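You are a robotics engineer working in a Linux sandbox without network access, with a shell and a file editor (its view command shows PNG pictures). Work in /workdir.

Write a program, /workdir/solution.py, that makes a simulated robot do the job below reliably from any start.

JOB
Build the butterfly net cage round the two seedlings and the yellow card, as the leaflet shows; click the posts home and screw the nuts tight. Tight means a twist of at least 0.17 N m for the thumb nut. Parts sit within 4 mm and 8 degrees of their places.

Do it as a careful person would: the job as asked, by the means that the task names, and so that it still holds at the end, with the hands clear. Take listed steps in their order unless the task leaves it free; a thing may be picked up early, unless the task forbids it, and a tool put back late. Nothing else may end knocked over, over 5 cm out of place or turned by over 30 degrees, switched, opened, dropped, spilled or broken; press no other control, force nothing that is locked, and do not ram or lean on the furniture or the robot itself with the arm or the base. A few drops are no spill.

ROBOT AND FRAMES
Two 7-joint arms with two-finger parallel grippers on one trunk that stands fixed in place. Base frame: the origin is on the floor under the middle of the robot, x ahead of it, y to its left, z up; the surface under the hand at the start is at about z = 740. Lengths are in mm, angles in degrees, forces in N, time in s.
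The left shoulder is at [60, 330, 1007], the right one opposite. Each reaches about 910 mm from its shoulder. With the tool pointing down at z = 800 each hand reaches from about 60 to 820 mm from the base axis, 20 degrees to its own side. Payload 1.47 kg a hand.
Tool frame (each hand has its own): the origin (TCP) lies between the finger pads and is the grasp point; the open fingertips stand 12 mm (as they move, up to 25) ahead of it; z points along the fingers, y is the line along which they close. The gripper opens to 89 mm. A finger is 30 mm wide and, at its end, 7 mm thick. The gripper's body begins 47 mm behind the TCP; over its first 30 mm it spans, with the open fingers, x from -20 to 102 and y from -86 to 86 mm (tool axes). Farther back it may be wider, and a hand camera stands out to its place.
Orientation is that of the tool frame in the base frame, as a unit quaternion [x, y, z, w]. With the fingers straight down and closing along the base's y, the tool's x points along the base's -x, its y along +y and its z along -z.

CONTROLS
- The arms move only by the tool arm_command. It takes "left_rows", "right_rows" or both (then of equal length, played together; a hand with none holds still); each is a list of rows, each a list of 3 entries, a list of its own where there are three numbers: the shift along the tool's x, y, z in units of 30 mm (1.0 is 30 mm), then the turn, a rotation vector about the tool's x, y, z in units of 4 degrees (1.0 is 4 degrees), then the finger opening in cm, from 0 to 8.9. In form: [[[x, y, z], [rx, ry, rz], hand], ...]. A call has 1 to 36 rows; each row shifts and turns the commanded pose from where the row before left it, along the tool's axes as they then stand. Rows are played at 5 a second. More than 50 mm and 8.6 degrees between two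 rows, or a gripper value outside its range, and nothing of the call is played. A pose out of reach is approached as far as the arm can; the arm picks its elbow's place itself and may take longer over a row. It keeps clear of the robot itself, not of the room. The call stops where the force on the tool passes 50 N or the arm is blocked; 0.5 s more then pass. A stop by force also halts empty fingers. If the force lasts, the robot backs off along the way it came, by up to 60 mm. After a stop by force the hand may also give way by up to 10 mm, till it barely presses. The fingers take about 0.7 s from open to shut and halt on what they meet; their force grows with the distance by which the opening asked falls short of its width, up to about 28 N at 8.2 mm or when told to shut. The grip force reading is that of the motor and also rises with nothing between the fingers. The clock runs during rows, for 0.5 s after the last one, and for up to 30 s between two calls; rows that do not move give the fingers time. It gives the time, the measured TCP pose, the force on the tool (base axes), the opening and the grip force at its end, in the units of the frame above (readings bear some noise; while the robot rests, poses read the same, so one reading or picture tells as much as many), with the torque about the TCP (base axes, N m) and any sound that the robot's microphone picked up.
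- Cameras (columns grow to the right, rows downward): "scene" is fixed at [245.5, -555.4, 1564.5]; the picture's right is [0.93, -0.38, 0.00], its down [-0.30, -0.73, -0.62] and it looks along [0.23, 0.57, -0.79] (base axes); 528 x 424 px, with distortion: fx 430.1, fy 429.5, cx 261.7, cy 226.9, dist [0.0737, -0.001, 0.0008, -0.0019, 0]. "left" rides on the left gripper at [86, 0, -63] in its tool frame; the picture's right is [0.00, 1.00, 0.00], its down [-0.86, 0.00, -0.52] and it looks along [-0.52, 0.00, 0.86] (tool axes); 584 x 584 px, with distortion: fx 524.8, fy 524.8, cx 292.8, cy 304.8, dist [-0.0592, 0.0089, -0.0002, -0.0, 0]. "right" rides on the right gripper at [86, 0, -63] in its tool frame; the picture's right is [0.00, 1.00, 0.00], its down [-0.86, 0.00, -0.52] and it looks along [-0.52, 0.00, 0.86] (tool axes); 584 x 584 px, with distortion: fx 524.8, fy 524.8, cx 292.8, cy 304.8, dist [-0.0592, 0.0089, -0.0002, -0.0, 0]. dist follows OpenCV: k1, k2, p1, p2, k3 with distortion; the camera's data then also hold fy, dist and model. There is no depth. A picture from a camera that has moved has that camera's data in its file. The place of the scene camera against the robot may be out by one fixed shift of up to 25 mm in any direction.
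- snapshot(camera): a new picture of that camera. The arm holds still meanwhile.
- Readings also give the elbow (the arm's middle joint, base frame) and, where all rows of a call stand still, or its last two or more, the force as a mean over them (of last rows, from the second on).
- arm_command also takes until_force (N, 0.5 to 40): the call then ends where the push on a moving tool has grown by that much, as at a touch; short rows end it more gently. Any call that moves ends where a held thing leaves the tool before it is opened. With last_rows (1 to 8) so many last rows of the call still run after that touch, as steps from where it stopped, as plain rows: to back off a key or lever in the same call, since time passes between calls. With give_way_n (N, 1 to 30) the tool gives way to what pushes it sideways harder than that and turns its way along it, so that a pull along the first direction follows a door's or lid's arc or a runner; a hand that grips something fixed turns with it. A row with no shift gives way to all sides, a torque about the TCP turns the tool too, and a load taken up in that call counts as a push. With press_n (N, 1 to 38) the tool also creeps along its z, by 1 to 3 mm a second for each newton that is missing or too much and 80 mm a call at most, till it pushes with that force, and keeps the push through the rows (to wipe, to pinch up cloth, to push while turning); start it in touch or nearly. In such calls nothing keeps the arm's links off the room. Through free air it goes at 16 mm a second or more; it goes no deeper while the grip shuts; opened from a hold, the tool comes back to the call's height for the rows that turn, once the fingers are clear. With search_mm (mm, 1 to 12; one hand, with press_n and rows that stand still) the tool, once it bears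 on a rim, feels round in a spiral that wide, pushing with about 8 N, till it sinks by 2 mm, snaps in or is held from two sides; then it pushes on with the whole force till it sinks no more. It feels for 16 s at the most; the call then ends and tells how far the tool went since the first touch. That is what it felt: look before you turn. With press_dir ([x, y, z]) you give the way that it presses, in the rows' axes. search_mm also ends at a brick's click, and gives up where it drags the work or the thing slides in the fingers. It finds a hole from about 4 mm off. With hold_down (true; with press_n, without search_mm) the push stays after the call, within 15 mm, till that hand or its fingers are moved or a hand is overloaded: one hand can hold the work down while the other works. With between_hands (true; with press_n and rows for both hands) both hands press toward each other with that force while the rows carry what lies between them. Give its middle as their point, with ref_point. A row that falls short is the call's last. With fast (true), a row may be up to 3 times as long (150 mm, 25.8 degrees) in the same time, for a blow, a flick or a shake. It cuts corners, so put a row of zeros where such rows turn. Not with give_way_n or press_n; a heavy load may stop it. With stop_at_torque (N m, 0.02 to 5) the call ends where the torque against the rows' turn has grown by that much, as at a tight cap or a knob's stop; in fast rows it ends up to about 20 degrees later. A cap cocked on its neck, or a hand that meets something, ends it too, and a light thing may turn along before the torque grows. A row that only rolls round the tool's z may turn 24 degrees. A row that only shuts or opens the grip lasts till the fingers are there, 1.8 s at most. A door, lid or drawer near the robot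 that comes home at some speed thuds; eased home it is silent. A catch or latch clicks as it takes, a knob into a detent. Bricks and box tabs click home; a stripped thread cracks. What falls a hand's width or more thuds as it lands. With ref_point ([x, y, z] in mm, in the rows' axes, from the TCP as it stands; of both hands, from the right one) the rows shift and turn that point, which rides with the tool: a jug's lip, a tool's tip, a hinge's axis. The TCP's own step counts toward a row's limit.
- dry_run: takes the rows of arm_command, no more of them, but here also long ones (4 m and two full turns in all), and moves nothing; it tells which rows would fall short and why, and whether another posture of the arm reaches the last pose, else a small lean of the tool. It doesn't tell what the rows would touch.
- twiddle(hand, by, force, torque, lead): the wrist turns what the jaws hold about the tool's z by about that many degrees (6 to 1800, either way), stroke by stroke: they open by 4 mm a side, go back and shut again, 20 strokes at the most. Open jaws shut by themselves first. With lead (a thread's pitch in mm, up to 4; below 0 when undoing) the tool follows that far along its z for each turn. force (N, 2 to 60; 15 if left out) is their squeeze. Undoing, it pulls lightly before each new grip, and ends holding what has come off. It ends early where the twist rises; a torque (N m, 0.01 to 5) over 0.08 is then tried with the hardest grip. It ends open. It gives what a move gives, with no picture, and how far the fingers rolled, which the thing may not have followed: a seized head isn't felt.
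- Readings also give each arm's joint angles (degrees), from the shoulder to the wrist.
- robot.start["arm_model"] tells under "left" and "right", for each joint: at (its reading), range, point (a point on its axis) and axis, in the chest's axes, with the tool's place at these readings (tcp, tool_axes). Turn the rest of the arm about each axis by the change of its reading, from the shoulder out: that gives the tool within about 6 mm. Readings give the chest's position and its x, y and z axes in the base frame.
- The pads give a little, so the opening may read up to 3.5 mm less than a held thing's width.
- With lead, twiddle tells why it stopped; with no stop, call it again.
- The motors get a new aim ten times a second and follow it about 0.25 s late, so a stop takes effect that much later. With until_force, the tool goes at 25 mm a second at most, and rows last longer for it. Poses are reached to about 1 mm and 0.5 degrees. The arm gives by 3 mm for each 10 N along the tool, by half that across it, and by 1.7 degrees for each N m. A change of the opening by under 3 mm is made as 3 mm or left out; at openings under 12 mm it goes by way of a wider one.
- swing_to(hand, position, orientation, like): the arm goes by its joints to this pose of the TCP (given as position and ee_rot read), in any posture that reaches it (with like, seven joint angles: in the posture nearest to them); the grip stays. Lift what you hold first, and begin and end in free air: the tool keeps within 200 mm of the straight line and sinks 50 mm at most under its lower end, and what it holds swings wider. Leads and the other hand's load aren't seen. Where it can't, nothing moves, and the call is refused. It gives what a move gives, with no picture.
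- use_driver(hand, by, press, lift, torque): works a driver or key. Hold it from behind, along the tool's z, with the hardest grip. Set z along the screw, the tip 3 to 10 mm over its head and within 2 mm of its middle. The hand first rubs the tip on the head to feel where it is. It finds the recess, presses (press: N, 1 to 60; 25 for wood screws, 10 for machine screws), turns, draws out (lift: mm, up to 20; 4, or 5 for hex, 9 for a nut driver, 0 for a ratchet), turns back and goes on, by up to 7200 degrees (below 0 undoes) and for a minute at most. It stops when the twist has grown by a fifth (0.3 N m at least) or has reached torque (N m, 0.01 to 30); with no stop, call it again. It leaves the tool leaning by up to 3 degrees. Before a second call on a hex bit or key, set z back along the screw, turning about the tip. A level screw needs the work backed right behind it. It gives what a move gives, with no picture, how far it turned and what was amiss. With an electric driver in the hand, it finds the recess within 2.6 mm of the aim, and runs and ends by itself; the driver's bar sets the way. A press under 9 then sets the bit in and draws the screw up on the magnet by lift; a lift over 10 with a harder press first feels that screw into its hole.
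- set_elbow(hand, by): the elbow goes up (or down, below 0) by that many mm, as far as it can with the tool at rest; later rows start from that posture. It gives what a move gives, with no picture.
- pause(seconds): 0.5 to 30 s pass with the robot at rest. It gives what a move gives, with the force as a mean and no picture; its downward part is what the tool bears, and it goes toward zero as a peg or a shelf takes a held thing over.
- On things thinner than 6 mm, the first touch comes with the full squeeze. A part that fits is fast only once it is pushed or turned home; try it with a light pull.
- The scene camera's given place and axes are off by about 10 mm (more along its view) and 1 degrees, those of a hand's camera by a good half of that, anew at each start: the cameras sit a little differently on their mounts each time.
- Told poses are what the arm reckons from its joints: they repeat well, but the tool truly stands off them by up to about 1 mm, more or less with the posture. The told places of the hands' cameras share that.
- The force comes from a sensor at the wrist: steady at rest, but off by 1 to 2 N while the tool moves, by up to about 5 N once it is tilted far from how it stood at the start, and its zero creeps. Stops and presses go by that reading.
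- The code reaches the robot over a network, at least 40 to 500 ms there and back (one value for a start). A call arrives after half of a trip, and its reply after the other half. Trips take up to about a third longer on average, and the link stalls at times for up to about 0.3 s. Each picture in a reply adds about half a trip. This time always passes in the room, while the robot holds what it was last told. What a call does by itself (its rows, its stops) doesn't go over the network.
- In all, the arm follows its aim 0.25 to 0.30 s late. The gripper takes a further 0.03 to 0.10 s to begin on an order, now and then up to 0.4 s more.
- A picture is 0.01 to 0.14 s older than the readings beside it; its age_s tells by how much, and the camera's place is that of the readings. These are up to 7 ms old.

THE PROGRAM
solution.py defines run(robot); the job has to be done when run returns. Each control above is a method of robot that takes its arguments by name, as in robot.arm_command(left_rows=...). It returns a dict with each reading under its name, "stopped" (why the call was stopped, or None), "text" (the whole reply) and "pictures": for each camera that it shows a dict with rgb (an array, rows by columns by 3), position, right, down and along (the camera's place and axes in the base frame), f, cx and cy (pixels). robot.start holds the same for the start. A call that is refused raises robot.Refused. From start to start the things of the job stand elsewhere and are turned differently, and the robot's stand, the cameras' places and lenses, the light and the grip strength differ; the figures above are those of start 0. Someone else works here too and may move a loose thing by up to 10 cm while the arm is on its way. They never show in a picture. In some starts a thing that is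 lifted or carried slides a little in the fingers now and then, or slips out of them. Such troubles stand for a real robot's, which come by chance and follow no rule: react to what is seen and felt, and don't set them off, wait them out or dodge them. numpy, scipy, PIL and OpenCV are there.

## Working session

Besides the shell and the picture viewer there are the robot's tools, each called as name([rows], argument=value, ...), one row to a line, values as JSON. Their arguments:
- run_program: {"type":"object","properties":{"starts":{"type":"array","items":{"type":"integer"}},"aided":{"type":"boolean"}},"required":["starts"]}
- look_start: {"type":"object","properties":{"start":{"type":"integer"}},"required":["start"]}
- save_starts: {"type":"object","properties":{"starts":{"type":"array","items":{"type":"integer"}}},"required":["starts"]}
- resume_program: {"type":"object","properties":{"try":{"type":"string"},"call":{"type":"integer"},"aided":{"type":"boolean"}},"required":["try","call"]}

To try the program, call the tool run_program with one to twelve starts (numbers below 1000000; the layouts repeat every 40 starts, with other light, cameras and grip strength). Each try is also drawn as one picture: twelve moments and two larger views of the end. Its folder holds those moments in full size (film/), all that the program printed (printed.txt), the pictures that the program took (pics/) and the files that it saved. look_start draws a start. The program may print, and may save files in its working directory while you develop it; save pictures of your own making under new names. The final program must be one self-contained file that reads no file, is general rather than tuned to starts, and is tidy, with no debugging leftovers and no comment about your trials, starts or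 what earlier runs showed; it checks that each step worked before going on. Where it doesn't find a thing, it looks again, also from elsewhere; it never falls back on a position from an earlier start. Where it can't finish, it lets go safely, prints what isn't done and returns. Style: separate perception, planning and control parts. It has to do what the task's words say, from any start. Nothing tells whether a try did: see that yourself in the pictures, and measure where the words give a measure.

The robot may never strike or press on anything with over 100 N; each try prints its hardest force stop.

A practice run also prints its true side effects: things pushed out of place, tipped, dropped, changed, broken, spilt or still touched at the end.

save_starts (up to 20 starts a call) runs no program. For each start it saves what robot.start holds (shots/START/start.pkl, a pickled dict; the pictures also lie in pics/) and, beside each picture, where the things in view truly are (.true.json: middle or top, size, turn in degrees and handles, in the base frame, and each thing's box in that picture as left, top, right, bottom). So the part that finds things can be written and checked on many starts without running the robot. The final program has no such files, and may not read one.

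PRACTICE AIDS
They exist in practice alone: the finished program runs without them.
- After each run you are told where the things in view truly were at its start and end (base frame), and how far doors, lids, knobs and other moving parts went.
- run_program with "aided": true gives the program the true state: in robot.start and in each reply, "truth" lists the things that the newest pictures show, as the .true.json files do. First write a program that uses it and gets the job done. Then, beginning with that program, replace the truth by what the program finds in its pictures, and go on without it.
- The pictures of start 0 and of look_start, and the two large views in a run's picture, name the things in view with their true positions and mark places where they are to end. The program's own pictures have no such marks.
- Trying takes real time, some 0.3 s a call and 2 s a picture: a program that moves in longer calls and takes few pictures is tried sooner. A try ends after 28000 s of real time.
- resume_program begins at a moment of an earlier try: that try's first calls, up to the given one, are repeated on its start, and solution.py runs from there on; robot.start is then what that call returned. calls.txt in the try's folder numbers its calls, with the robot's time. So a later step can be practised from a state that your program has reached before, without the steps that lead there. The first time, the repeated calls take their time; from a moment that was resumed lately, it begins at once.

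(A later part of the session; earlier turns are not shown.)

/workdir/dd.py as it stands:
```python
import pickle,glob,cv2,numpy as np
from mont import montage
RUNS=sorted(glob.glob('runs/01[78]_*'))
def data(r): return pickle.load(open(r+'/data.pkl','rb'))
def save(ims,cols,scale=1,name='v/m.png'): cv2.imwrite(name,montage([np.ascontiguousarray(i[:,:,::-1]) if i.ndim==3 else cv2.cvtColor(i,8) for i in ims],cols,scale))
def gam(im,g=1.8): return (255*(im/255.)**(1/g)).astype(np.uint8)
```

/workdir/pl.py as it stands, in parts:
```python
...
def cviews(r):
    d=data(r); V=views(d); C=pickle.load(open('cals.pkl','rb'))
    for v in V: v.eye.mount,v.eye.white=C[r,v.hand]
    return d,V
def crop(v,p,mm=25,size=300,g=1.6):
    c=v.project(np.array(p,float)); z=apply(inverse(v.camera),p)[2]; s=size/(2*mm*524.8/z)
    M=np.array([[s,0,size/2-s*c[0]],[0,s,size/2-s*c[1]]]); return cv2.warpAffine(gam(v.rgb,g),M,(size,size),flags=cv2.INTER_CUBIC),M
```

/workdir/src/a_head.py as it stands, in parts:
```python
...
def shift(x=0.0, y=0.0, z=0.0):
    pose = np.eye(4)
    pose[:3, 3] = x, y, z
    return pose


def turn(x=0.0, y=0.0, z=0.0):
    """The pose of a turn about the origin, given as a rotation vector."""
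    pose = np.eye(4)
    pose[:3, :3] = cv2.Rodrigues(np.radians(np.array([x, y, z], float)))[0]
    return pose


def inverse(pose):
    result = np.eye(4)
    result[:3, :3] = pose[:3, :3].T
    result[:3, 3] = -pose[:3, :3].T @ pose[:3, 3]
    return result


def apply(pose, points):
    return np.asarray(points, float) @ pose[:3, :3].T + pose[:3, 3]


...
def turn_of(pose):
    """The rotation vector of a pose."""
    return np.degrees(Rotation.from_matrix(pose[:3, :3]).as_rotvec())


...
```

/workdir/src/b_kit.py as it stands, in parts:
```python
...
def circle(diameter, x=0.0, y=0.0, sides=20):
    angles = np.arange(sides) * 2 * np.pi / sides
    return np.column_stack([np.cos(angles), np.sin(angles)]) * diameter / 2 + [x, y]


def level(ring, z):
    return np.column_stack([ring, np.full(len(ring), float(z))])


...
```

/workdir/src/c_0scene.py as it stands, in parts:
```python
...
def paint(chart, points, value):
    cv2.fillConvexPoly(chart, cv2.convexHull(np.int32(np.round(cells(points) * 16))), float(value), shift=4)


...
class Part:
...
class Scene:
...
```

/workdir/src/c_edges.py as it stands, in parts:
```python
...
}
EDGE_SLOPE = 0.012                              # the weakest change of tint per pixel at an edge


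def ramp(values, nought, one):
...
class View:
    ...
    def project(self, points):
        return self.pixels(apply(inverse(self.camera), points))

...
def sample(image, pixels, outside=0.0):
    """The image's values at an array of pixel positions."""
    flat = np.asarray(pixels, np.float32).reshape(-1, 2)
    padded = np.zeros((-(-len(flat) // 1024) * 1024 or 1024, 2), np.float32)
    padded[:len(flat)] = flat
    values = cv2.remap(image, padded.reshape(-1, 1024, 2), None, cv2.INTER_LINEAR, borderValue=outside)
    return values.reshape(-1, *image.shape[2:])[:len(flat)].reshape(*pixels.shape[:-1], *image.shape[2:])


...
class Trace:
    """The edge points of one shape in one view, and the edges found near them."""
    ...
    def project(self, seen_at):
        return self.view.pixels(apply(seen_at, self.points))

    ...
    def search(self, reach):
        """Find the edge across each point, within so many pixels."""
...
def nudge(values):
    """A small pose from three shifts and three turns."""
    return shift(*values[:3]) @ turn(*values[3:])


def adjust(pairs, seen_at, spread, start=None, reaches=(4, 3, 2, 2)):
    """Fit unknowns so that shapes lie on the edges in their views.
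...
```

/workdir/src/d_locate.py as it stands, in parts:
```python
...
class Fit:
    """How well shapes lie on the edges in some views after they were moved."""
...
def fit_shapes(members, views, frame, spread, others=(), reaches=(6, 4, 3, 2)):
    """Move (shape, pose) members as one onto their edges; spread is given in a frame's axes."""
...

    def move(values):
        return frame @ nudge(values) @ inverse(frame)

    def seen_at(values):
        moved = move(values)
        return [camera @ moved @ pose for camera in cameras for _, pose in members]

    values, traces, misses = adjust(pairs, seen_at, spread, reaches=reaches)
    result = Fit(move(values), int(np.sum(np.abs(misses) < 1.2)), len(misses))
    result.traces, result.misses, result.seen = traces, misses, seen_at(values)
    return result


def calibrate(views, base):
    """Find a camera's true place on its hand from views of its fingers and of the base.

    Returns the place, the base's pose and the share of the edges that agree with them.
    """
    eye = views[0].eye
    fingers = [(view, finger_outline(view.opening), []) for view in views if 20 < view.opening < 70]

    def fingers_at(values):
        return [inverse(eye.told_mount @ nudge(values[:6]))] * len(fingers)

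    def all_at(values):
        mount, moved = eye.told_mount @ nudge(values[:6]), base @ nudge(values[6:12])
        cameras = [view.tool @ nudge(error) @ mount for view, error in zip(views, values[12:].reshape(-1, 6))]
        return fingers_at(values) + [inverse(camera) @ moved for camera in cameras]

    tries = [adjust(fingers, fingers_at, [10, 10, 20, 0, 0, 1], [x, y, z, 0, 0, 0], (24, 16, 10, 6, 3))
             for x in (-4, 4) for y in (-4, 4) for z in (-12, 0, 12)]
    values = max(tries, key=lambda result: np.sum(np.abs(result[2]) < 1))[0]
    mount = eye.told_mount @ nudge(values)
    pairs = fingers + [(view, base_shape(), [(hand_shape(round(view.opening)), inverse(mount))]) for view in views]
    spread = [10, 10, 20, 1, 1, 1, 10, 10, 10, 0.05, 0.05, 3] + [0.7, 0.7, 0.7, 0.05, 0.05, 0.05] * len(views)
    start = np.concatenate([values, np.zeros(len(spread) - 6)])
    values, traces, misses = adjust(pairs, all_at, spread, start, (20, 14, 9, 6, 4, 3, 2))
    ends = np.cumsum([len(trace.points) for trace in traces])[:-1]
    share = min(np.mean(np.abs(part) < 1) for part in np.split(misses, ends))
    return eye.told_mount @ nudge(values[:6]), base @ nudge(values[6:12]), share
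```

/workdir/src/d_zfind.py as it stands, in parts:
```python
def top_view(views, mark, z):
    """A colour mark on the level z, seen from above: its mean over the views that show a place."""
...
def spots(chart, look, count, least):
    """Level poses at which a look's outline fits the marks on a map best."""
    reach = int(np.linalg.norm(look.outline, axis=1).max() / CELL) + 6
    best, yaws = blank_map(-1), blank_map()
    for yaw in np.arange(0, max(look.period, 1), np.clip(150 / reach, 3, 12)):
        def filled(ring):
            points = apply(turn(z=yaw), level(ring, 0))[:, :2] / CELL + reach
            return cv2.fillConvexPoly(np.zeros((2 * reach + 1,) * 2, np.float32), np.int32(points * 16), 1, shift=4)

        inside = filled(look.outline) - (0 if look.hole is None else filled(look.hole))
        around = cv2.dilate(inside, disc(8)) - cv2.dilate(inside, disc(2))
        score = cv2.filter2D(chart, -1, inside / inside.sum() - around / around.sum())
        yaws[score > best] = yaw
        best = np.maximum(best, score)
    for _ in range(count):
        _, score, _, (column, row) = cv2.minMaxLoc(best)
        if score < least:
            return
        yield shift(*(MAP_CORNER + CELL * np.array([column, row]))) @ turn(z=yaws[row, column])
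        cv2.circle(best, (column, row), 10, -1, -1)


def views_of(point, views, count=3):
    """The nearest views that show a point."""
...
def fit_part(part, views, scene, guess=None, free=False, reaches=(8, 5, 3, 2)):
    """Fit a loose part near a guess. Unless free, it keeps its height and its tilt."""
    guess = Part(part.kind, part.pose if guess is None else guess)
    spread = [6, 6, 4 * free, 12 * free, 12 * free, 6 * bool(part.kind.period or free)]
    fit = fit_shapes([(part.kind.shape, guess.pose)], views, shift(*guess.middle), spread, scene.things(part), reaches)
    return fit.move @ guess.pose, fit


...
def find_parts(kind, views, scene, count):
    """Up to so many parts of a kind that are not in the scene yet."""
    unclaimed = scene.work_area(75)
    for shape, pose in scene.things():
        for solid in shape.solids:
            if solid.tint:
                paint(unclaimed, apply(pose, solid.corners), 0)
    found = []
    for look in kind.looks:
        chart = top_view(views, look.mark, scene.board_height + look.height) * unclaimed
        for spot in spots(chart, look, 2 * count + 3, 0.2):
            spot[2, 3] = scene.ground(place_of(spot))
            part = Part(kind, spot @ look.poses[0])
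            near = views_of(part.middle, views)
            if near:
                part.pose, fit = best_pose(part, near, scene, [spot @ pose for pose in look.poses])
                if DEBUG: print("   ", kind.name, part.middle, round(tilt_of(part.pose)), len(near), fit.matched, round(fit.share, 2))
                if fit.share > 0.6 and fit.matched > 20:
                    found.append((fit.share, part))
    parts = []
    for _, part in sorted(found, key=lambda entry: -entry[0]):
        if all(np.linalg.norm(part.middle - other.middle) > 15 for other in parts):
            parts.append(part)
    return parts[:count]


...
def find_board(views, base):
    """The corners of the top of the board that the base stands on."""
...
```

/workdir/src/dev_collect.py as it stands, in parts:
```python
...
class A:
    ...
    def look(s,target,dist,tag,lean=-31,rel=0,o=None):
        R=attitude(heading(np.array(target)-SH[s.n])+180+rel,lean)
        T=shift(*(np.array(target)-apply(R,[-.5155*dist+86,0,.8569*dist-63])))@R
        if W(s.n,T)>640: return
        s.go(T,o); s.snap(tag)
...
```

```bash
cd /workdir; sed -i 's/\.reshape(\*pixels.shape\[:-1\], \*image.shape\[2:\])/.reshape(pixels.shape[:-1] + image.shape[2:])/' src/c_edges.py; python3 t10.py
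```

```text
69 [[-0.0, 3.0, 3.0], [1.0, -6.0, 19.0]] board [-21.  -0.] [860. 350.]
    BAD long [629.0, -290.0, 799.0] 0 [54.64  0.  ]
    BAD long [574.0, -290.0, 799.0] 0 [2.6 0. ]
    BAD short [519.0, -255.0, 799.0] 0 [2.81 0.  ]
    BAD short [464.0, -255.0, 799.0] 0 [2.88 0.  ]
    BAD card [489.0, -385.0, 789.0] 0 [999   0]
    BAD post [379.0, -190.0, 814.0] 0 [999   0]
    BAD post [379.0, -255.0, 814.0] 0 [999   0]
    BAD post [379.0, -320.0, 814.0] 0 [999   0]
    BAD post [379.0, -385.0, 814.0] 0 [999   0]
    15.6 s
48 [[10.0, 0.0, 4.0], [11.0, 2.0, -10.0]] board [-20.   1.] [862. 348.]
    BAD short [414.0, -155.0, 799.0] 0 [55.04  0.  ]
    BAD card [439.0, -285.0, 789.0] 0 [999   0]
    BAD post [329.0, -90.0, 814.0] 0 [999   0]
    BAD post [329.0, -155.0, 814.0] 0 [999   0]
    BAD post [329.0, -220.0, 814.0] 0 [999   0]
    BAD post [329.0, -285.0, 814.0] 0 [999   0]
    14.1 s
49 [[-1.0, 0.0, -7.0], [3.0, -8.0, 4.0]] board [-1. -0.] [-0. -0.]
    BAD post [429.0, -140.0, 814.0] 0 [999   0]
    BAD post [429.0, -205.0, 814.0] 0 [999   0]
    BAD post [429.0, -270.0, 814.0] 0 [999   0]
    BAD post [429.0, -335.0, 814.0] 0 [999   0]
    BAD nut [345.0, 57.0, 752.0] 90 [  1.99 115.55]
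    17.0 s
50 [[-5.0, -4.0, 7.0], [3.0, -2.0, -3.0]] board [-19.   0.] [860. 350.]
    BAD post [529.0, -140.0, 814.0] 0 [999   0]
    BAD post [529.0, -205.0, 814.0] 0 [999   0]
    BAD post [529.0, -270.0, 814.0] 0 [999   0]
    BAD post [529.0, -335.0, 814.0] 0 [999   0]
    15.0 s
52 [[-0.0, -6.0, -8.0], [3.0, 5.0, 8.0]] board [-20.  -0.] [860. 348.]
    BAD post [479.0, -90.0, 814.0] 0 [999   0]
    BAD post [479.0, -155.0, 814.0] 0 [999   0]
    BAD post [479.0, -220.0, 814.0] 0 [999   0]
    BAD post [479.0, -285.0, 814.0] 0 [999   0]
    BAD nut [404.0, 209.0, 752.0] 90 [171.4   0. ]
    BAD nut [402.0, 395.0, 752.0] 90 [  9.35 117.  ]
    16.5 s
53 [[-5.0, 3.0, -4.0], [-4.0, -4.0, 1.0]] board [-19.   0.] [860. 350.]
    BAD long [679.0, -340.0, 799.0] 0 [999   0]
    BAD long [624.0, -340.0, 799.0] 0 [999   0]
    BAD short [569.0, -305.0, 799.0] 0 [999   0]
    BAD short [514.0, -305.0, 799.0] 0 [999   0]
    BAD card [539.0, -435.0, 789.0] 0 [2.61 0.  ]
    BAD post [429.0, -240.0, 814.0] 0 [999   0]
    BAD post [429.0, -305.0, 814.0] 0 [999   0]
    BAD post [429.0, -370.0, 814.0] 0 [999   0]
    BAD post [429.0, -435.0, 814.0] 0 [999   0]
    BAD seed [480.0, 109.0, 794.0] 0 [999   0]
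    BAD seed [407.0, 228.0, 794.0] 0 [999   0]
    15.6 s
66 [[3.0, 4.0, -5.0], [-1.0, 4.0, -10.0]] board [-20.  -0.] [860. 348.]
    BAD post [329.0, -140.0, 814.0] 0 [999   0]
    BAD post [329.0, -205.0, 814.0] 0 [999   0]
    BAD post [329.0, -270.0, 814.0] 0 [999   0]
    BAD post [329.0, -335.0, 814.0] 0 [999   0]
    BAD nut [329.0, 486.0, 752.0] 90 [ 14.58 131.73]
    14.9 s
67 [[7.0, -1.0, -10.0], [-1.0, 6.0, -8.0]] board [0.16 0.85] [3.65 3.34]
    BAD roof [629.0, 355.0, 771.0] 0 [2.56 0.  ]
    BAD long [679.0, -190.0, 799.0] 0 [18.62  0.  ]
    BAD long [624.0, -190.0, 799.0] 0 [20.8  0. ]
    BAD card [539.0, -285.0, 789.0] 0 [4.44 0.  ]
    BAD post [429.0, -90.0, 814.0] 0 [999   0]
    BAD post [429.0, -155.0, 814.0] 0 [999   0]
    BAD post [429.0, -220.0, 814.0] 0 [999   0]
    BAD post [429.0, -285.0, 814.0] 0 [999   0]
    BAD seed [442.0, 555.0, 763.0] 80 [ 2.83 80.37]
    16.6 s
70 [[4.0, 5.0, 5.0], [-3.0, 11.0, -8.0]] board [-19.   1.] [862. 350.]
    BAD long [579.0, -240.0, 799.0] 0 [2.9 0. ]
    BAD long [524.0, -240.0, 799.0] 0 [2.86 0.  ]
    BAD short [469.0, -205.0, 799.0] 0 [2.85 0.  ]
    BAD post [329.0, -140.0, 814.0] 0 [999   0]
    BAD post [329.0, -205.0, 814.0] 0 [999   0]
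    BAD post [329.0, -270.0, 814.0] 0 [999   0]
    BAD post [329.0, -335.0, 814.0] 0 [999   0]
    BAD seed [346.0, 217.0, 794.0] 0 [139.43   0.  ]
    15.9 s
76 [[-8.0, -4.0, -6.0], [9.0, 3.0, -16.0]] board [-20.   1.] [862. 352.]
    BAD long [724.0, -340.0, 799.0] 0 [3.43 0.  ]
    BAD short [669.0, -305.0, 799.0] 0 [2.58 0.  ]
    BAD card [639.0, -435.0, 789.0] 0 [999   0]
    BAD post [529.0, -240.0, 814.0] 0 [999   0]
    BAD post [529.0, -305.0, 814.0] 0 [999   0]
    BAD post [529.0, -370.0, 814.0] 0 [999   0]
    BAD post [529.0, -435.0, 814.0] 0 [999   0]
    17.0 s
78 [[3.0, 7.0, -0.0], [-3.0, 0.0, -13.0]] board [-20.   0.] [860. 348.]
    BAD post [379.0, -190.0, 814.0] 0 [999   0]
    BAD post [379.0, -255.0, 814.0] 0 [999   0]
    BAD post [379.0, -320.0, 814.0] 0 [999   0]
    BAD post [379.0, -385.0, 814.0] 0 [999   0]
    16.0 s
```

```bash
cd /workdir; python3 t10.py -v 53 67 | cut -c1-100; cat > t11.py <<'E'
from pl import *
d,V=cviews('runs/018_start53'); V=[v for v in V if v.tag in('overview','survey','cal')]
ims=[(255*top_view(V,m,750+z)).astype(np.uint8)[80:700,60:340].T for m,z in (('green',112),('white',99),('yellow',55),('clay',47),('grey',11),('board',0))]
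save(ims,2,1.1)
E
python3 t11.py
```

```text
53 [[-5.0, 3.0, -4.0], [-4.0, -4.0, 1.0]] board [-19.   0.] [860. 350.]
    roof [628.32 205.19 760.  ] 0 3 822 0.94
    roof [628.27 223.97 760.  ] 0 3 418 0.47
    roof [628.57 165.19 760.  ] 0 3 354 0.43
    roof [628.27 244.82 760.  ] 0 3 402 0.45
    roof [629.21 113.14 760.  ] 0 3 81 0.21
    long panel [ 624.71 -341.77  800.  ] 0 3 101 0.44
    long panel [ 679.95 -338.64  800.  ] 0 2 89 0.49
    long panel [ 624.9  -362.15  800.  ] 0 3 81 0.39
    long panel [ 624.33 -312.92  800.  ] 0 3 85 0.34
    long panel [ 678.23 -362.28  800.  ] 0 2 55 0.33
    long panel [ 679.88 -324.    800.  ] 0 2 82 0.44
    long panel [ 625.07 -383.7   800.  ] 0 2 73 0.45
    BAD long [679.0, -340.0, 799.0] 0 [999   0]
    BAD long [624.0, -340.0, 799.0] 0 [999   0]
    short panel [ 625.11 -373.63  800.  ] 0 2 57 0.49
    short panel [ 624.72 -344.4   800.  ] 0 3 62 0.42
    short panel [ 624.42 -321.82  800.  ] 0 3 60 0.38
    short panel [ 679.91 -307.    800.  ] 0 3 67 0.46
    short panel [ 680.  -333.1  800. ] 0 2 56 0.45
    short panel [ 680.12 -360.04  800.  ] 0 2 56 0.47
    short panel [ 623.68 -303.13  800.  ] 0 3 55 0.32
    BAD short [569.0, -305.0, 799.0] 0 [999   0]
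    BAD short [514.0, -305.0, 799.0] 0 [999   0]
    yellow card [ 540.23 -437.31  789.  ] 0 2 142 0.88
    yellow card [ 540.04 -427.97  789.  ] 0 2 82 0.49
    yellow card [ 540.61 -460.73  789.  ] 0 2 67 0.48
    yellow card [489.19 112.36 789.  ] 0 3 71 0.28
    yellow card [408.05 216.56 789.  ] 0 3 33 0.13
    BAD card [539.0, -435.0, 789.0] 0 [2.61 0.  ]
    corner post [ 427.23 -371.74  813.  ] 0 2 70 0.39
    corner post [ 427.05 -431.08  813.  ] 0 1 26 0.27
    corner post [ 430.52 -306.37  813.  ] 0 3 108 0.37
    corner post [ 427.96 -239.56  813.  ] 0 3 93 0.36
    corner post [ 441.64 -224.08  813.  ] 0 3 54 0.19
    corner post [560.78 307.95 813.  ] 0 3 39 0.13
    corner post [487.17 109.99 813.  ] 0 3 144 0.42
    corner post [755.79 391.3  803.  ] 0 2 3 0.03
    corner post [629.08  36.33 813.  ] 0 3 2 0.01
    corner post [416.65 220.14 813.  ] 0 3 71 0.26
    corner post [ 443.06 -354.18  813.  ] 0 2 59 0.26
    BAD post [429.0, -240.0, 814.0] 0 [999   0]
    BAD post [429.0, -305.0, 814.0] 0 [999   0]
    BAD post [429.0, -370.0, 814.0] 0 [999   0]
    BAD post [429.0, -435.0, 814.0] 0 [999   0]
    seedling [406.64 227.95 776.  ] 0 3 68 0.52
    seedling [479.78 110.33 776.  ] 0 3 72 0.6
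    BAD seed [480.0, 109.0, 794.0] 0 [999   0]
    BAD seed [407.0, 228.0, 794.0] 0 [999   0]
    thumb nut [410.79 333.38 759.  ] 0 3 159 0.98
    thumb nut [480.29 375.1  750.14] 46 3 145 0.9
    thumb nut [359.24  67.28 751.11] 54 3 130 0.8
    thumb nut [357.31 -43.08 749.47] 45 3 157 0.98
    thumb nut [ 684.06 -292.51  756.7 ] 152 3 86 0.53
    thumb nut [ 678.73 -375.14  762.05] 117 2 69 0.58
    thumb nut [ 683.02 -394.73  763.3 ] 139 2 71 0.66
    thumb nut [ 684.05 -421.15  760.16] 50 2 60 0.56
    thumb nut [761.18  15.54 753.94] 41 3 72 0.47
    thumb nut [ 629.07 -347.13  761.62] 58 3 82 0.54
    thumb nut [ 629.08 -405.26  760.76] 143 2 71 0.66
    15.9 s
67 [[7.0, -1.0, -10.0], [-1.0, 6.0, -8.0]] board [0.16 0.85] [3.65 3.34]
    roof [628.48 357.45 760.  ] 0 3 866 0.98
    roof [628.61 322.25 760.  ] 0 3 324 0.44
    roof [628.26 391.35 760.  ] 0 3 434 0.5
    roof [628.79 299.11 760.  ] 0 3 270 0.38
    roof [628.12 415.56 760.  ] 0 3 371 0.42
    BAD roof [629.0, 355.0, 771.0] 0 [2.56 0.  ]
    long panel [ 624.22 -191.88  800.  ] 0 3 171 0.79
    long panel [ 679.18 -188.42  800.  ] 0 3 155 0.78
    long panel [ 624.24 -210.8   800.  ] 0 3 229 0.87
    long panel [ 624.2  -165.51  800.  ] 0 3 157 0.64
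    long panel [ 679.2  -208.62  800.  ] 0 3 213 0.89
    long panel [ 679.15 -167.41  800.  ] 0 3 140 0.64
    long panel [550.07 387.38 800.  ] 0 3 110 0.43
    BAD long [679.0, -190.0, 799.0] 0 [18.62  0.  ]
    BAD long [624.0, -190.0, 799.0] 0 [20.8  0. ]
    short panel [ 569.17 -157.06  800.  ] 0 3 115 0.77
    short panel [549.98 363.63 800.  ] 0 3 86 0.46
    short panel [549.94 393.05 800.  ] 0 3 78 0.46
    short panel [ 514.17 -157.17  800.  ] 0 3 140 0.93
    short panel [549.97 417.11 800.  ] 0 3 64 0.41
    short panel [550.11 338.99 800.  ] 0 3 78 0.45
    short panel [ 569.27 -177.51  800.  ] 0 3 128 0.69
    yellow card [ 540.09 -289.3   789.  ] 0 3 144 0.72
    yellow card [ 540.07 -276.99  789.  ] 0 3 97 0.44
    BAD card [539.0, -285.0, 789.0] 0 [4.44 0.  ]
    corner post [ 430.71 -285.98  813.  ] 0 3 98 0.34
    corner post [ 430.48 -218.3   813.  ] 0 3 67 0.2
    corner post [ 428.09 -157.24  813.  ] 0 3 72 0.22
    corner post [428.26 -89.85 813.  ] 0 3 71 0.28
    corner post [567.3  459.23 813.  ] 0 2 15 0.06
    corner post [513.95 234.5  813.  ] 0 3 135 0.32
    corner post [754. 382. 803.] 0 3 0 0.0
    corner post [692.94 256.34 813.  ] 0 3 27 0.11
    corner post [561.71 423.86 813.  ] 0 3 66 0.22
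    corner post [604.06 455.42 813.  ] 0 2 21 0.09
    corner post [688.11 451.49 813.  ] 0 2 11 0.06
    BAD post [429.0, -90.0, 814.0] 0 [999   0]
    BAD post [429.0, -155.0, 814.0] 0 [999   0]
    BAD post [429.0, -220.0, 814.0] 0 [999   0]
    BAD post [429.0, -285.0, 814.0] 0 [999   0]
    seedling [513.58 247.86 776.  ] 0 3 102 0.77
    seedling [444.43 539.31 759.59] 80 2 125 0.93
    seedling [443.   556.04 761.46] 90 2 32 0.24
    seedling [446.4  521.7  759.97] 80 2 25 0.18
    seedling [460.62 533.21 761.63] 96 2 21 0.16
    seedling [429.44 535.53 765.36] 73 2 16 0.12
    BAD seed [442.0, 555.0, 763.0] 80 [ 2.83 80.37]
    thumb nut [404.48 431.15 759.  ] 0 2 108 1.0
    thumb nut [384.82 229.62 759.  ] 0 3 154 1.0
    thumb nut [387.98 178.45 759.  ] 0 3 146 1.0
    thumb nut [475.75 537.94 746.77] 137 2 31 0.37
    thumb nut [405.7  526.76 751.45] 91 2 96 0.81
    thumb nut [ 678.42 -104.77  758.98] 104 3 99 0.56
    thumb nut [448.72 571.17 749.97] 96 2 19 0.33
    thumb nut [ 624.67 -105.16  757.26] 101 3 98 0.54
    thumb nut [473.79 520.59 751.39] 88 2 44 0.45
    thumb nut [757.99 170.38 752.07] 25 3 94 0.58
    thumb nut [496.78 582.75 751.45] 94 2 40 0.34
    16.4 s
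```

View /workdir/v/m.png

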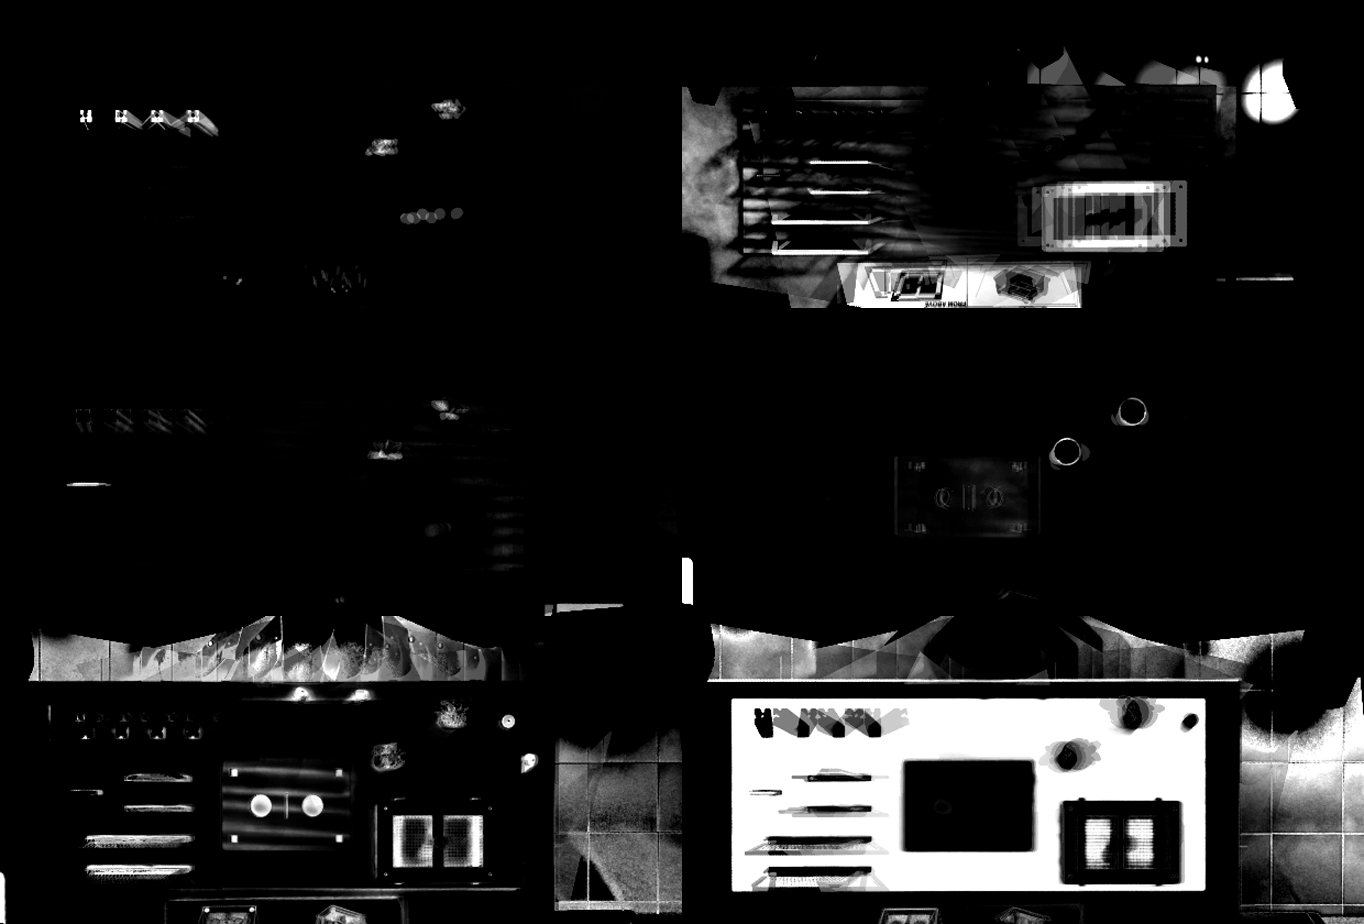

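```bash
cd /workdir; python3 - <<'E'
s=open('src/d_locate.py').read()
a=s.index('    def move(values)'); b=s.index('def calibrate')
s=s[:a]+'''    def move(values):
        return frame @ nudge(values[:6]) @ inverse(frame)

    def seen_at(values):
        moved = move(values)
        return [turn(*aim, 0) @ camera @ moved @ pose
                for camera, aim in zip(cameras, values[6:].reshape(-1, 2)) for _, pose in members]

    aims = [AIM_ERROR if len(views) > 1 else 0] * 2 * len(views)
    values, traces, misses = adjust(pairs, seen_at, [*spread, *aims], reaches=reaches)
    result = Fit(move(values), int(np.sum(np.abs(misses) < 1.2)), len(misses))
    result.traces, result.misses, result.seen, result.values = traces, misses, seen_at(values), values
    return result


'''+s[b:]
open('src/d_locate.py','w').write(s)
s=open('src/c_edges.py').read()
s=s.replace('''pixel at an edge
''','''pixel at an edge
AIM_ERROR = 0.06                                # how far views from different postures disagree
''')
open('src/c_edges.py','w').write(s)
s=open('src/d_zfind.py').read()
s=s.replace('''        yield shift(*(MAP_CORNER + CELL * np.array([column, row]))) @ turn(z=yaws[row, column])
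        cv2.circle(best, (column, row), 10, -1, -1)
''','''        spot = shift(*(MAP_CORNER + CELL * np.array([column, row]))) @ turn(z=yaws[row, column])
        paint(best, apply(spot, level(look.outline * 1.6 + 5 * np.sign(look.outline), 0)), -1)
        yield spot
''')
s=s.replace("round(fit.share, 2))","round(fit.share, 2), fit.values[6:])")
open('src/d_zfind.py','w').write(s)
E
python3 t10.py -v 53 67 | cut -c1-120
```

```text
53 [[-5.0, 3.0, -4.0], [-4.0, -4.0, 1.0]] board [-19.   0.] [860. 350.]
    roof [628.46 205.34 760.  ] 0 3 850 0.98 [-0.02  0.04  0.04  0.01 -0.1  -0.05]
    roof [753.54 205.29 750.  ] 0 3 202 0.3 [ 0.03  0.    0.03 -0.04 -0.06 -0.  ]
    roof [506.45 205.29 760.  ] 0 3 259 0.29 [ 0.01  0.01  0.06 -0.02 -0.06 -0.02]
    long panel [ 624.56 -338.61  800.  ] 0 3 135 0.59 [ 0.04 -0.01  0.09  0.02 -0.09  0.06]
    long panel [ 680.04 -338.78  800.  ] 0 2 89 0.5 [-0.03 -0.    0.03  0.02]
    long panel [ 514.24 -324.02  800.  ] 0 2 118 0.61 [ 0. -0. -0. -0.]
    long panel [ 568.29 -337.93  800.  ] 0 3 116 0.5 [ 0.02 -0.   -0.01  0.   -0.01  0.01]
    long panel [550.03 237.82 800.  ] 0 3 107 0.42 [ 0.03 -0.01 -0.12 -0.01  0.08 -0.05]
    long panel [ 780.08 -132.29  790.  ] 0 3 43 0.19 [ 0.   -0.01  0.    0.   -0.01 -0.01]
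    long panel [ 516.44 -574.18  790.  ] 0 1 25 0.26 [0. 0.]
    BAD long [679.0, -340.0, 799.0] 0 [165.53   0.  ]
    BAD long [624.0, -340.0, 799.0] 0 [110.92   0.  ]
    short panel [ 625.17 -373.67  800.  ] 0 2 57 0.49 [-0.03  0.    0.03  0.01]
    short panel [ 680.13 -306.49  800.  ] 0 3 69 0.47 [ 0.01 -0.01 -0.05  0.02  0.04  0.03]
    short panel [ 569.39 -306.37  800.  ] 0 3 99 0.61 [ 0.06  0.02  0.03 -0.   -0.06  0.05]
    short panel [ 676.41 -398.52  800.  ] 0 2 29 0.29 [ 0.07 -0.01 -0.06 -0.03]
    short panel [ 624.21 -278.09  800.  ] 0 3 71 0.48 [ 0.1   0.03 -0.08  0.05  0.    0.  ]
    short panel [550.03 212.4  800.  ] 0 3 83 0.48 [ 0.03 -0.01  0.08 -0.04 -0.12 -0.02]
    short panel [ 787.9  -188.61  790.  ] 0 2 12 0.13 [ 0.01  0.01 -0.01 -0.01]
    BAD short [514.0, -305.0, 799.0] 0 [55.41  0.  ]
    yellow card [ 540.31 -437.45  789.  ] 0 2 145 0.9 [ 0.   -0.01 -0.02  0.  ]
    yellow card [489.16 112.33 789.  ] 0 3 70 0.28 [ 0.   -0.   -0.01  0.    0.01 -0.  ]
    yellow card [408.57 215.65 789.  ] 0 3 41 0.17 [-0.01 -0.01  0.02  0.01 -0.   -0.  ]
    yellow card [769.6  415.87 779.  ] 0 1 4 0.07 [0. 0.]
    yellow card [765.89 404.16 779.  ] 0 2 2 0.02 [ 0.  0. -0. -0.]
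    BAD card [539.0, -435.0, 789.0] 0 [2.78 0.  ]
    corner post [ 427.17 -371.72  813.  ] 0 2 71 0.37 [-0.   -0.01 -0.    0.01]
    corner post [ 427.05 -431.08  813.  ] 0 1 26 0.27 [0. 0.]
    corner post [ 430.5  -306.33  813.  ] 0 3 108 0.37 [-0.    0.   -0.01  0.01  0.02  0.  ]
    corner post [ 428.68 -238.59  813.  ] 0 3 66 0.26 [-0.01  0.03 -0.02 -0.03  0.02 -0.03]
    corner post [487.73 106.   813.  ] 0 3 102 0.32 [ 0.09 -0.04 -0.01  0.02 -0.07  0.  ]
    corner post [ 446.78 -216.58  813.  ] 0 3 22 0.08 [ 0.    0.    0.02  0.   -0.01 -0.02]
    corner post [560.38 308.1  813.  ] 0 3 35 0.12 [-0.03 -0.01  0.01 -0.    0.02  0.01]
    corner post [755.75 391.33 803.  ] 0 2 3 0.03 [0. 0. 0. 0.]
    corner post [415.54 221.98 813.  ] 0 3 67 0.25 [ 0. -0. -0.  0.  0. -0.]
    corner post [399.84 450.62 803.  ] 0 1 15 0.14 [0. 0.]
    BAD post [429.0, -240.0, 814.0] 0 [999   0]
    BAD post [429.0, -305.0, 814.0] 0 [999   0]
    BAD post [429.0, -370.0, 814.0] 0 [999   0]
    BAD post [429.0, -435.0, 814.0] 0 [999   0]
    seedling [406.28 228.38 776.  ] 0 3 93 0.7 [ 0.    0.01 -0.05  0.05 -0.   -0.08]
    seedling [479.78 110.11 776.  ] 0 3 76 0.63 [ 0.02  0.02 -0.03 -0.02  0.    0.01]
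    thumb nut [410.77 333.39 759.  ] 0 3 158 0.98 [-0.03 -0.04  0.02  0.02  0.03  0.01]
    thumb nut [480.26 375.28 749.3 ] 46 3 145 0.9 [-0.04  0.01  0.01 -0.01  0.02 -0.02]
    thumb nut [359.18  67.29 751.09] 55 3 141 0.86 [ 0.   -0.04 -0.    0.   -0.04  0.04]
    thumb nut [357.16 -43.1  749.1 ] 45 3 157 0.98 [-0.02 -0.02 -0.01  0.01  0.01  0.  ]
    thumb nut [ 683.55 -293.17  757.18] 144 3 91 0.58 [-0.01 -0.01 -0.01  0.    0.02  0.  ]
    thumb nut [ 678.8  -375.02  761.86] 117 2 68 0.58 [-0.01 -0.    0.01  0.01]
    thumb nut [ 684.19 -420.8   759.41] 139 2 64 0.59 [-0.01  0.01  0.01 -0.  ]
    thumb nut [760.32  14.78 755.85] 24 3 81 0.5 [ 0.01  0.01  0.06 -0.03 -0.01  0.06]
    thumb nut [ 629.01 -346.95  760.27] 127 3 88 0.55 [ 0.   -0.01  0.    0.02 -0.01 -0.  ]
    thumb nut [ 629.41 -407.43  760.13] 126 2 69 0.68 [-0.01 -0.    0.01  0.01]
    thumb nut [ 300.05 -114.55  750.79] 30 2 26 0.24 [ 0.    0.   -0.   -0.01]
    19.5 s
67 [[7.0, -1.0, -10.0], [-1.0, 6.0, -8.0]] board [0.16 0.85] [3.65 3.34]
    roof [628.73 357.41 760.  ] 0 3 870 0.99 [-0.02 -0.03 -0.05  0.05 -0.   -0.02]
    roof [753.97 358.38 750.  ] 0 3 199 0.29 [ 0.02  0.01 -0.02 -0.01  0.01  0.01]
    long panel [ 624.76 -191.98  800.  ] 0 3 207 0.96 [-0.08  0.01 -0.04 -0.04  0.11 -0.04]
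    long panel [ 679.71 -188.63  800.  ] 0 3 187 0.95 [-0.07 -0.02 -0.04 -0.02  0.11 -0.02]
    long panel [549.92 387.34 800.  ] 0 3 112 0.44 [-0.01 -0.    0.07  0.03 -0.07  0.02]
    long panel [ 569.3  -192.08  800.  ] 0 3 174 0.6 [-0.02  0.01  0.01 -0.01  0.01  0.01]
    long panel [ 514.25 -192.11  800.  ] 0 3 169 0.63 [-0.    0.01  0.   -0.02  0.01  0.01]
    long panel [792.12 -84.73 790.  ] 0 2 25 0.18 [ 0.01  0.   -0.   -0.01]
    long panel [578.62 475.31 800.  ] 0 2 33 0.17 [ 0. -0.  0.  0.]
    short panel [ 569.7  -157.07  800.  ] 0 3 134 0.89 [-0.05 -0.04 -0.07  0.    0.1  -0.05]
    short panel [550.07 363.33 800.  ] 0 3 88 0.47 [-0.01  0.   -0.07  0.01  0.07  0.03]
    short panel [ 514.16 -157.12  800.  ] 0 3 140 0.93 [ 0.01 -0.01  0.    0.01 -0.01  0.  ]
    short panel [791.78 -56.63 790.  ] 0 2 20 0.25 [-0. -0.  0.  0.]
    short panel [613.63 475.47 800.  ] 0 2 31 0.25 [ 0. -0.  0.  0.]
    short panel [781.4   59.22 790.  ] 0 3 93 0.56 [-0.02  0.01 -0.03 -0.03  0.08 -0.03]
    short panel [766.63  26.81 790.  ] 0 3 93 0.6 [-0.02  0.   -0.04 -0.04  0.1  -0.03]
    yellow card [ 539.96 -288.84  789.  ] 0 3 151 0.77 [ 0.03  0.01  0.01  0.01 -0.05 -0.03]
    BAD card [539.0, -285.0, 789.0] 0 [3.95 0.  ]
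    corner post [ 431.08 -284.51  813.  ] 0 3 93 0.31 [-0.   -0.   -0.01 -0.02  0.02  0.04]
    corner post [ 430.51 -218.19  813.  ] 0 3 64 0.19 [ 0.01 -0.03 -0.01  0.    0.    0.02]
    corner post [ 428.99 -156.78  813.  ] 0 3 90 0.28 [ 0.    0.02 -0.   -0.   -0.   -0.03]
    corner post [430.54 -90.92 813.  ] 0 3 60 0.22 [ 0.01 -0.03  0.04  0.01 -0.02  0.01]
    corner post [567.48 459.24 813.  ] 0 2 22 0.09 [-0.   -0.01  0.01  0.  ]
    corner post [513.74 234.56 813.  ] 0 3 138 0.33 [ 0.02  0.    0.01 -0.01 -0.01  0.  ]
    corner post [754. 382. 803.] 0 3 0 0.0 [0. 0. 0. 0. 0. 0.]
    corner post [562.08 424.01 813.  ] 0 3 66 0.22 [-0.01  0.   -0.   -0.    0.02 -0.  ]
    corner post [695.43 256.17 813.  ] 0 3 28 0.12 [0. 0. 0. 0. 0. 0.]
    corner post [603.77 455.4  813.  ] 0 2 21 0.09 [-0. -0.  0.  0.]
    corner post [688.21 451.54 813.  ] 0 2 10 0.05 [-0.  0. -0. -0.]
    BAD post [429.0, -90.0, 814.0] 0 [999   0]
    BAD post [429.0, -155.0, 814.0] 0 [999   0]
    BAD post [429.0, -220.0, 814.0] 0 [999   0]
    BAD post [429.0, -285.0, 814.0] 0 [999   0]
    seedling [513.59 247.88 776.  ] 0 3 104 0.78 [ 0.03  0.02 -0.01  0.   -0.03 -0.03]
    seedling [444.95 539.39 759.41] 80 2 72 0.53 [ 0.01  0.02 -0.01 -0.02]
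    BAD seed [442.0, 555.0, 763.0] 80 [316.88   0.  ]
    thumb nut [404.48 431.16 759.  ] 0 2 108 1.0 [-0.01 -0.01  0.01  0.01]
    thumb nut [384.86 229.61 759.  ] 0 3 154 1.0 [ 0.03 -0.02 -0.02 -0.01 -0.01  0.01]
    thumb nut [388.02 178.35 759.  ] 0 3 147 1.0 [ 0.04  0.   -0.01 -0.02 -0.   -0.03]
    thumb nut [476.09 536.99 748.58] 137 2 39 0.36 [ 0.01 -0.   -0.01  0.01]
    thumb nut [448.98 573.92 755.09] 108 2 42 0.4 [ 0.    0.03 -0.02 -0.03]
    thumb nut [405.57 526.85 750.79] 91 2 97 0.82 [-0.    0.01 -0.   -0.01]
    thumb nut [758.17 170.53 751.82] 127 3 93 0.61 [-0.02 -0.01 -0.01  0.01  0.02  0.  ]
    thumb nut [497.12 582.94 751.21] 93 2 40 0.34 [ 0.01  0.01 -0.02 -0.01]
    thumb nut [764.72 -42.65 748.82] 116 3 131 0.68 [ 0.02  0.   -0.03 -0.06  0.03  0.03]
    thumb nut [310.4  -37.69 748.76] 97 2 36 0.3 [ 0.    0.01 -0.   -0.01]
    thumb nut [766.42  -0.57 746.16] 118 3 125 0.68 [ 0.   -0.02 -0.02 -0.04  0.01  0.05]
    16.1 s
```

```bash
cd /workdir; cat >> pl.py <<'E'
def overlay(f,c,mm,size=330,g=1.4):
    ims=[];k=0;byview={}
    for T,seen in zip(f.traces,f.seen):
        m=f.misses[k:k+len(T.points)]; k+=len(m); v=T.view
        if id(v) not in byview: byview[id(v)]=crop(v,c,mm=mm,size=size,g=g)
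        im,M=byview[id(v)]
        for p,e in zip(T.project(seen),m): cv2.circle(im,tuple(np.int32((M@[*p,1])*16)),22,(0,0,255) if abs(e)<1.2 else (255,0,255) if e<90 else (255,0,0),-1,cv2.LINE_AA,4)
    return [im for im,M in byview.values()]
E
cat > t11.py <<'E'
from pl import *
d,V=cviews('runs/018_start53'); V=[v for v in V if v.tag in('overview','survey','cal')]
S=Scene(shift(*d['base'])@turn(z=90)); S.board=find_board(V,S.base)
print([turn_of(s)[2] for s in spots(top_view(V,'green',862),POST.looks[0],4,.2)])
ims=[]
for kind,P,mm in ((POST,shift(429,-305,751),40),(LONG_PANEL,shift(624,-340,750)@turn(z=90),100),(SEEDLING,shift(407,228,750),40)):
    p=Part(kind,P); Q,f=fit_part(p,views_of(p.middle,V),S); print(Q[:3,3],f.share); ims+=overlay(f,p.middle+[0,0,20],mm,450)
save(ims,3)
E
python3 t11.py
```

```text
[np.float64(0.0), np.float64(11.538461685180662), np.float64(11.538461685180662), np.float64(0.0)]
[ 430.49 -306.34  751.  ] 0.3698630136986301
[ 624.14 -342.17  750.  ] 0.9779735682819384
[406.59 228.45 750.  ] 0.8939393939393939
```

View /workdir/v/m.png

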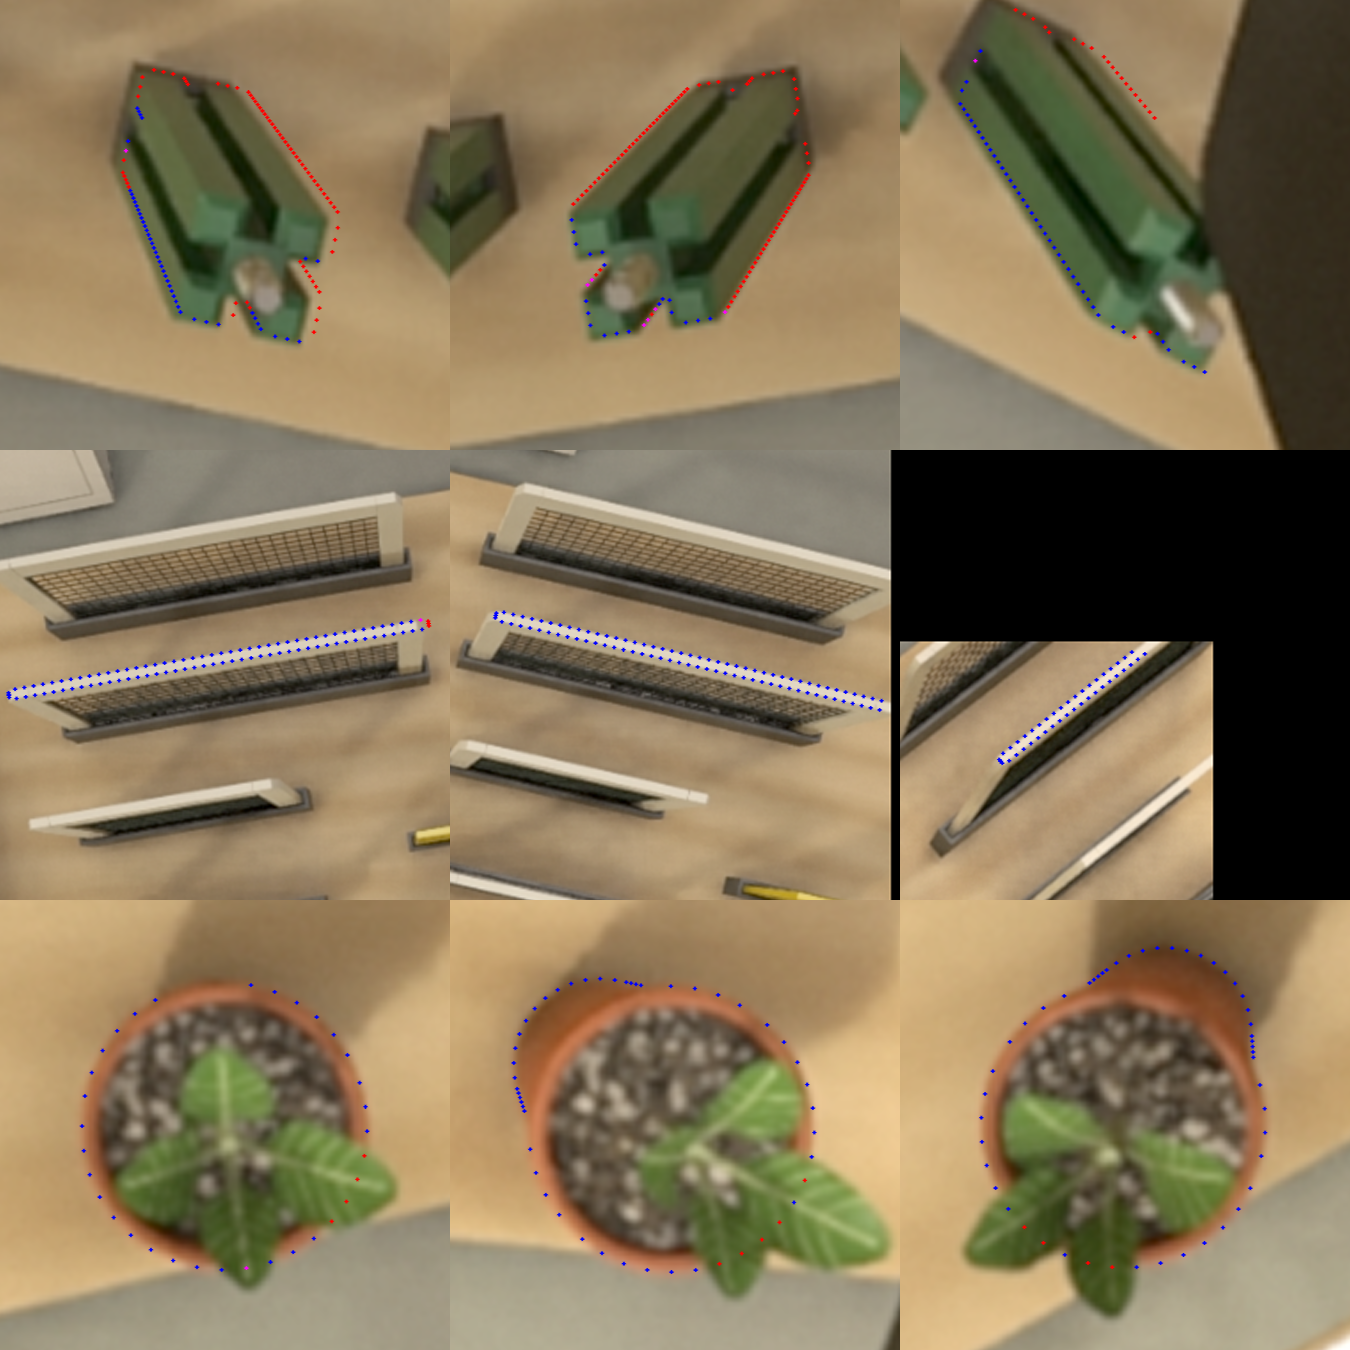

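```bash
cd /workdir; cat > t11.py <<'E'
from pl import *
ims=[]
for r in ('runs/018_start53','runs/018_start67','runs/018_start66'):
  d,V=cviews(r); V=[v for v in V if v.tag in('overview','survey','cal')]
  for t in [t for t in d['things'] if 'post' in t['name']][1:2]:
    print(t); P=shift(*t['centre'][:2],751); c=np.array(t['centre'],float)
    for v in views_of(c,V):
        for reaches in ((8,),(8,5),(8,5,3,2)):
            f=fit_shapes([(POST.shape,P)],[v],shift(*c),[6,6,0,0,0,6],reaches=reaches); print(reaches,f.values[:6],f.share)
        T=Trace(v,POST.shape,inverse(v.camera)@P).search(6); f.traces=[T]; f.seen=[inverse(v.camera)@P]; f.misses=T.misses(f.seen[0]); ims+=overlay(f,c+[0,0,20],40,450)
save(ims,3)
E
python3 t11.py
```

```text
{'name': 'corner post', 'centre': [429.0, -305.0, 814.0], 'size': [22.0, 22.0, 127.0], 'yaw': -90.0, 'tilt': 0, 'foot_top_z': [751.0, 878.0]}
(8,) [1.   0.54 0.   0.   0.   0.29] 0.8869565217391304
(8, 5) [0.88 0.43 0.   0.   0.   0.16] 0.8782608695652174
(8, 5, 3, 2) [0.77 0.3  0.   0.   0.   0.09] 0.8347826086956521
(8,) [ 0.84 -1.11  0.    0.    0.    0.23] 0.8558558558558559
(8, 5) [ 0.73 -1.01  0.    0.    0.    0.1 ] 0.8468468468468469
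(8, 5, 3, 2) [ 0.64 -0.91  0.    0.    0.    0.08] 0.8558558558558559
(8,) [ 1.8   2.02  0.    0.    0.   -1.62] 0.927536231884058
(8, 5) [ 1.96  2.34  0.    0.    0.   -1.81] 0.875
(8, 5, 3, 2) [ 1.31  1.08  0.    0.    0.   -0.89] 0.8333333333333334
{'name': 'corner post', 'centre': [429.0, -155.0, 814.0], 'size': [22.0, 22.0, 127.0], 'yaw': -90.0, 'tilt': 0, 'foot_top_z': [751.0, 878.0]}
(8,) [ 0.72  1.    0.    0.    0.   -0.04] 0.8482142857142857
(8, 5) [ 0.69  0.98  0.    0.    0.   -0.18] 0.8482142857142857
(8, 5, 3, 2) [ 0.57  0.86  0.    0.    0.   -0.19] 0.8392857142857143
(8,) [ 0.89 -0.66  0.    0.    0.   -0.07] 0.9107142857142857
(8, 5) [ 0.77 -0.55  0.    0.    0.   -0.19] 0.8660714285714286
(8, 5, 3, 2) [ 0.63 -0.37  0.    0.    0.   -0.03] 0.8482142857142857
(8,) [0.91 0.83 0.   0.   0.   0.96] 0.8947368421052632
(8, 5) [0.95 0.87 0.   0.   0.   0.61] 0.9137931034482759
(8, 5, 3, 2) [0.69 0.64 0.   0.   0.   0.26] 0.8620689655172413
{'name': 'corner post', 'centre': [329.0, -205.0, 814.0], 'size': [22.0, 22.0, 127.0], 'yaw': -90.0, 'tilt': 0, 'foot_top_z': [751.0, 878.0]}
(8,) [0.76 1.63 0.   0.   0.   0.24] 0.8125
(8, 5) [0.72 1.61 0.   0.   0.   0.05] 0.8333333333333334
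(8, 5, 3, 2) [0.64 1.53 0.   0.   0.   0.02] 0.8333333333333334
(8,) [ 0.73 -0.26  0.    0.    0.    0.78] 0.9009009009009009
(8, 5) [ 0.63 -0.17  0.    0.    0.    0.74] 0.8660714285714286
(8, 5, 3, 2) [ 0.47 -0.03  0.    0.    0.    0.44] 0.8571428571428571
(8,) [3.95 2.68 0.   0.   0.   4.39] 0.958904109589041
(8, 5) [4.1  2.77 0.   0.   0.   3.64] 0.948051948051948
(8, 5, 3, 2) [4.22 2.85 0.   0.   0.   3.86] 0.9493670886075949
```

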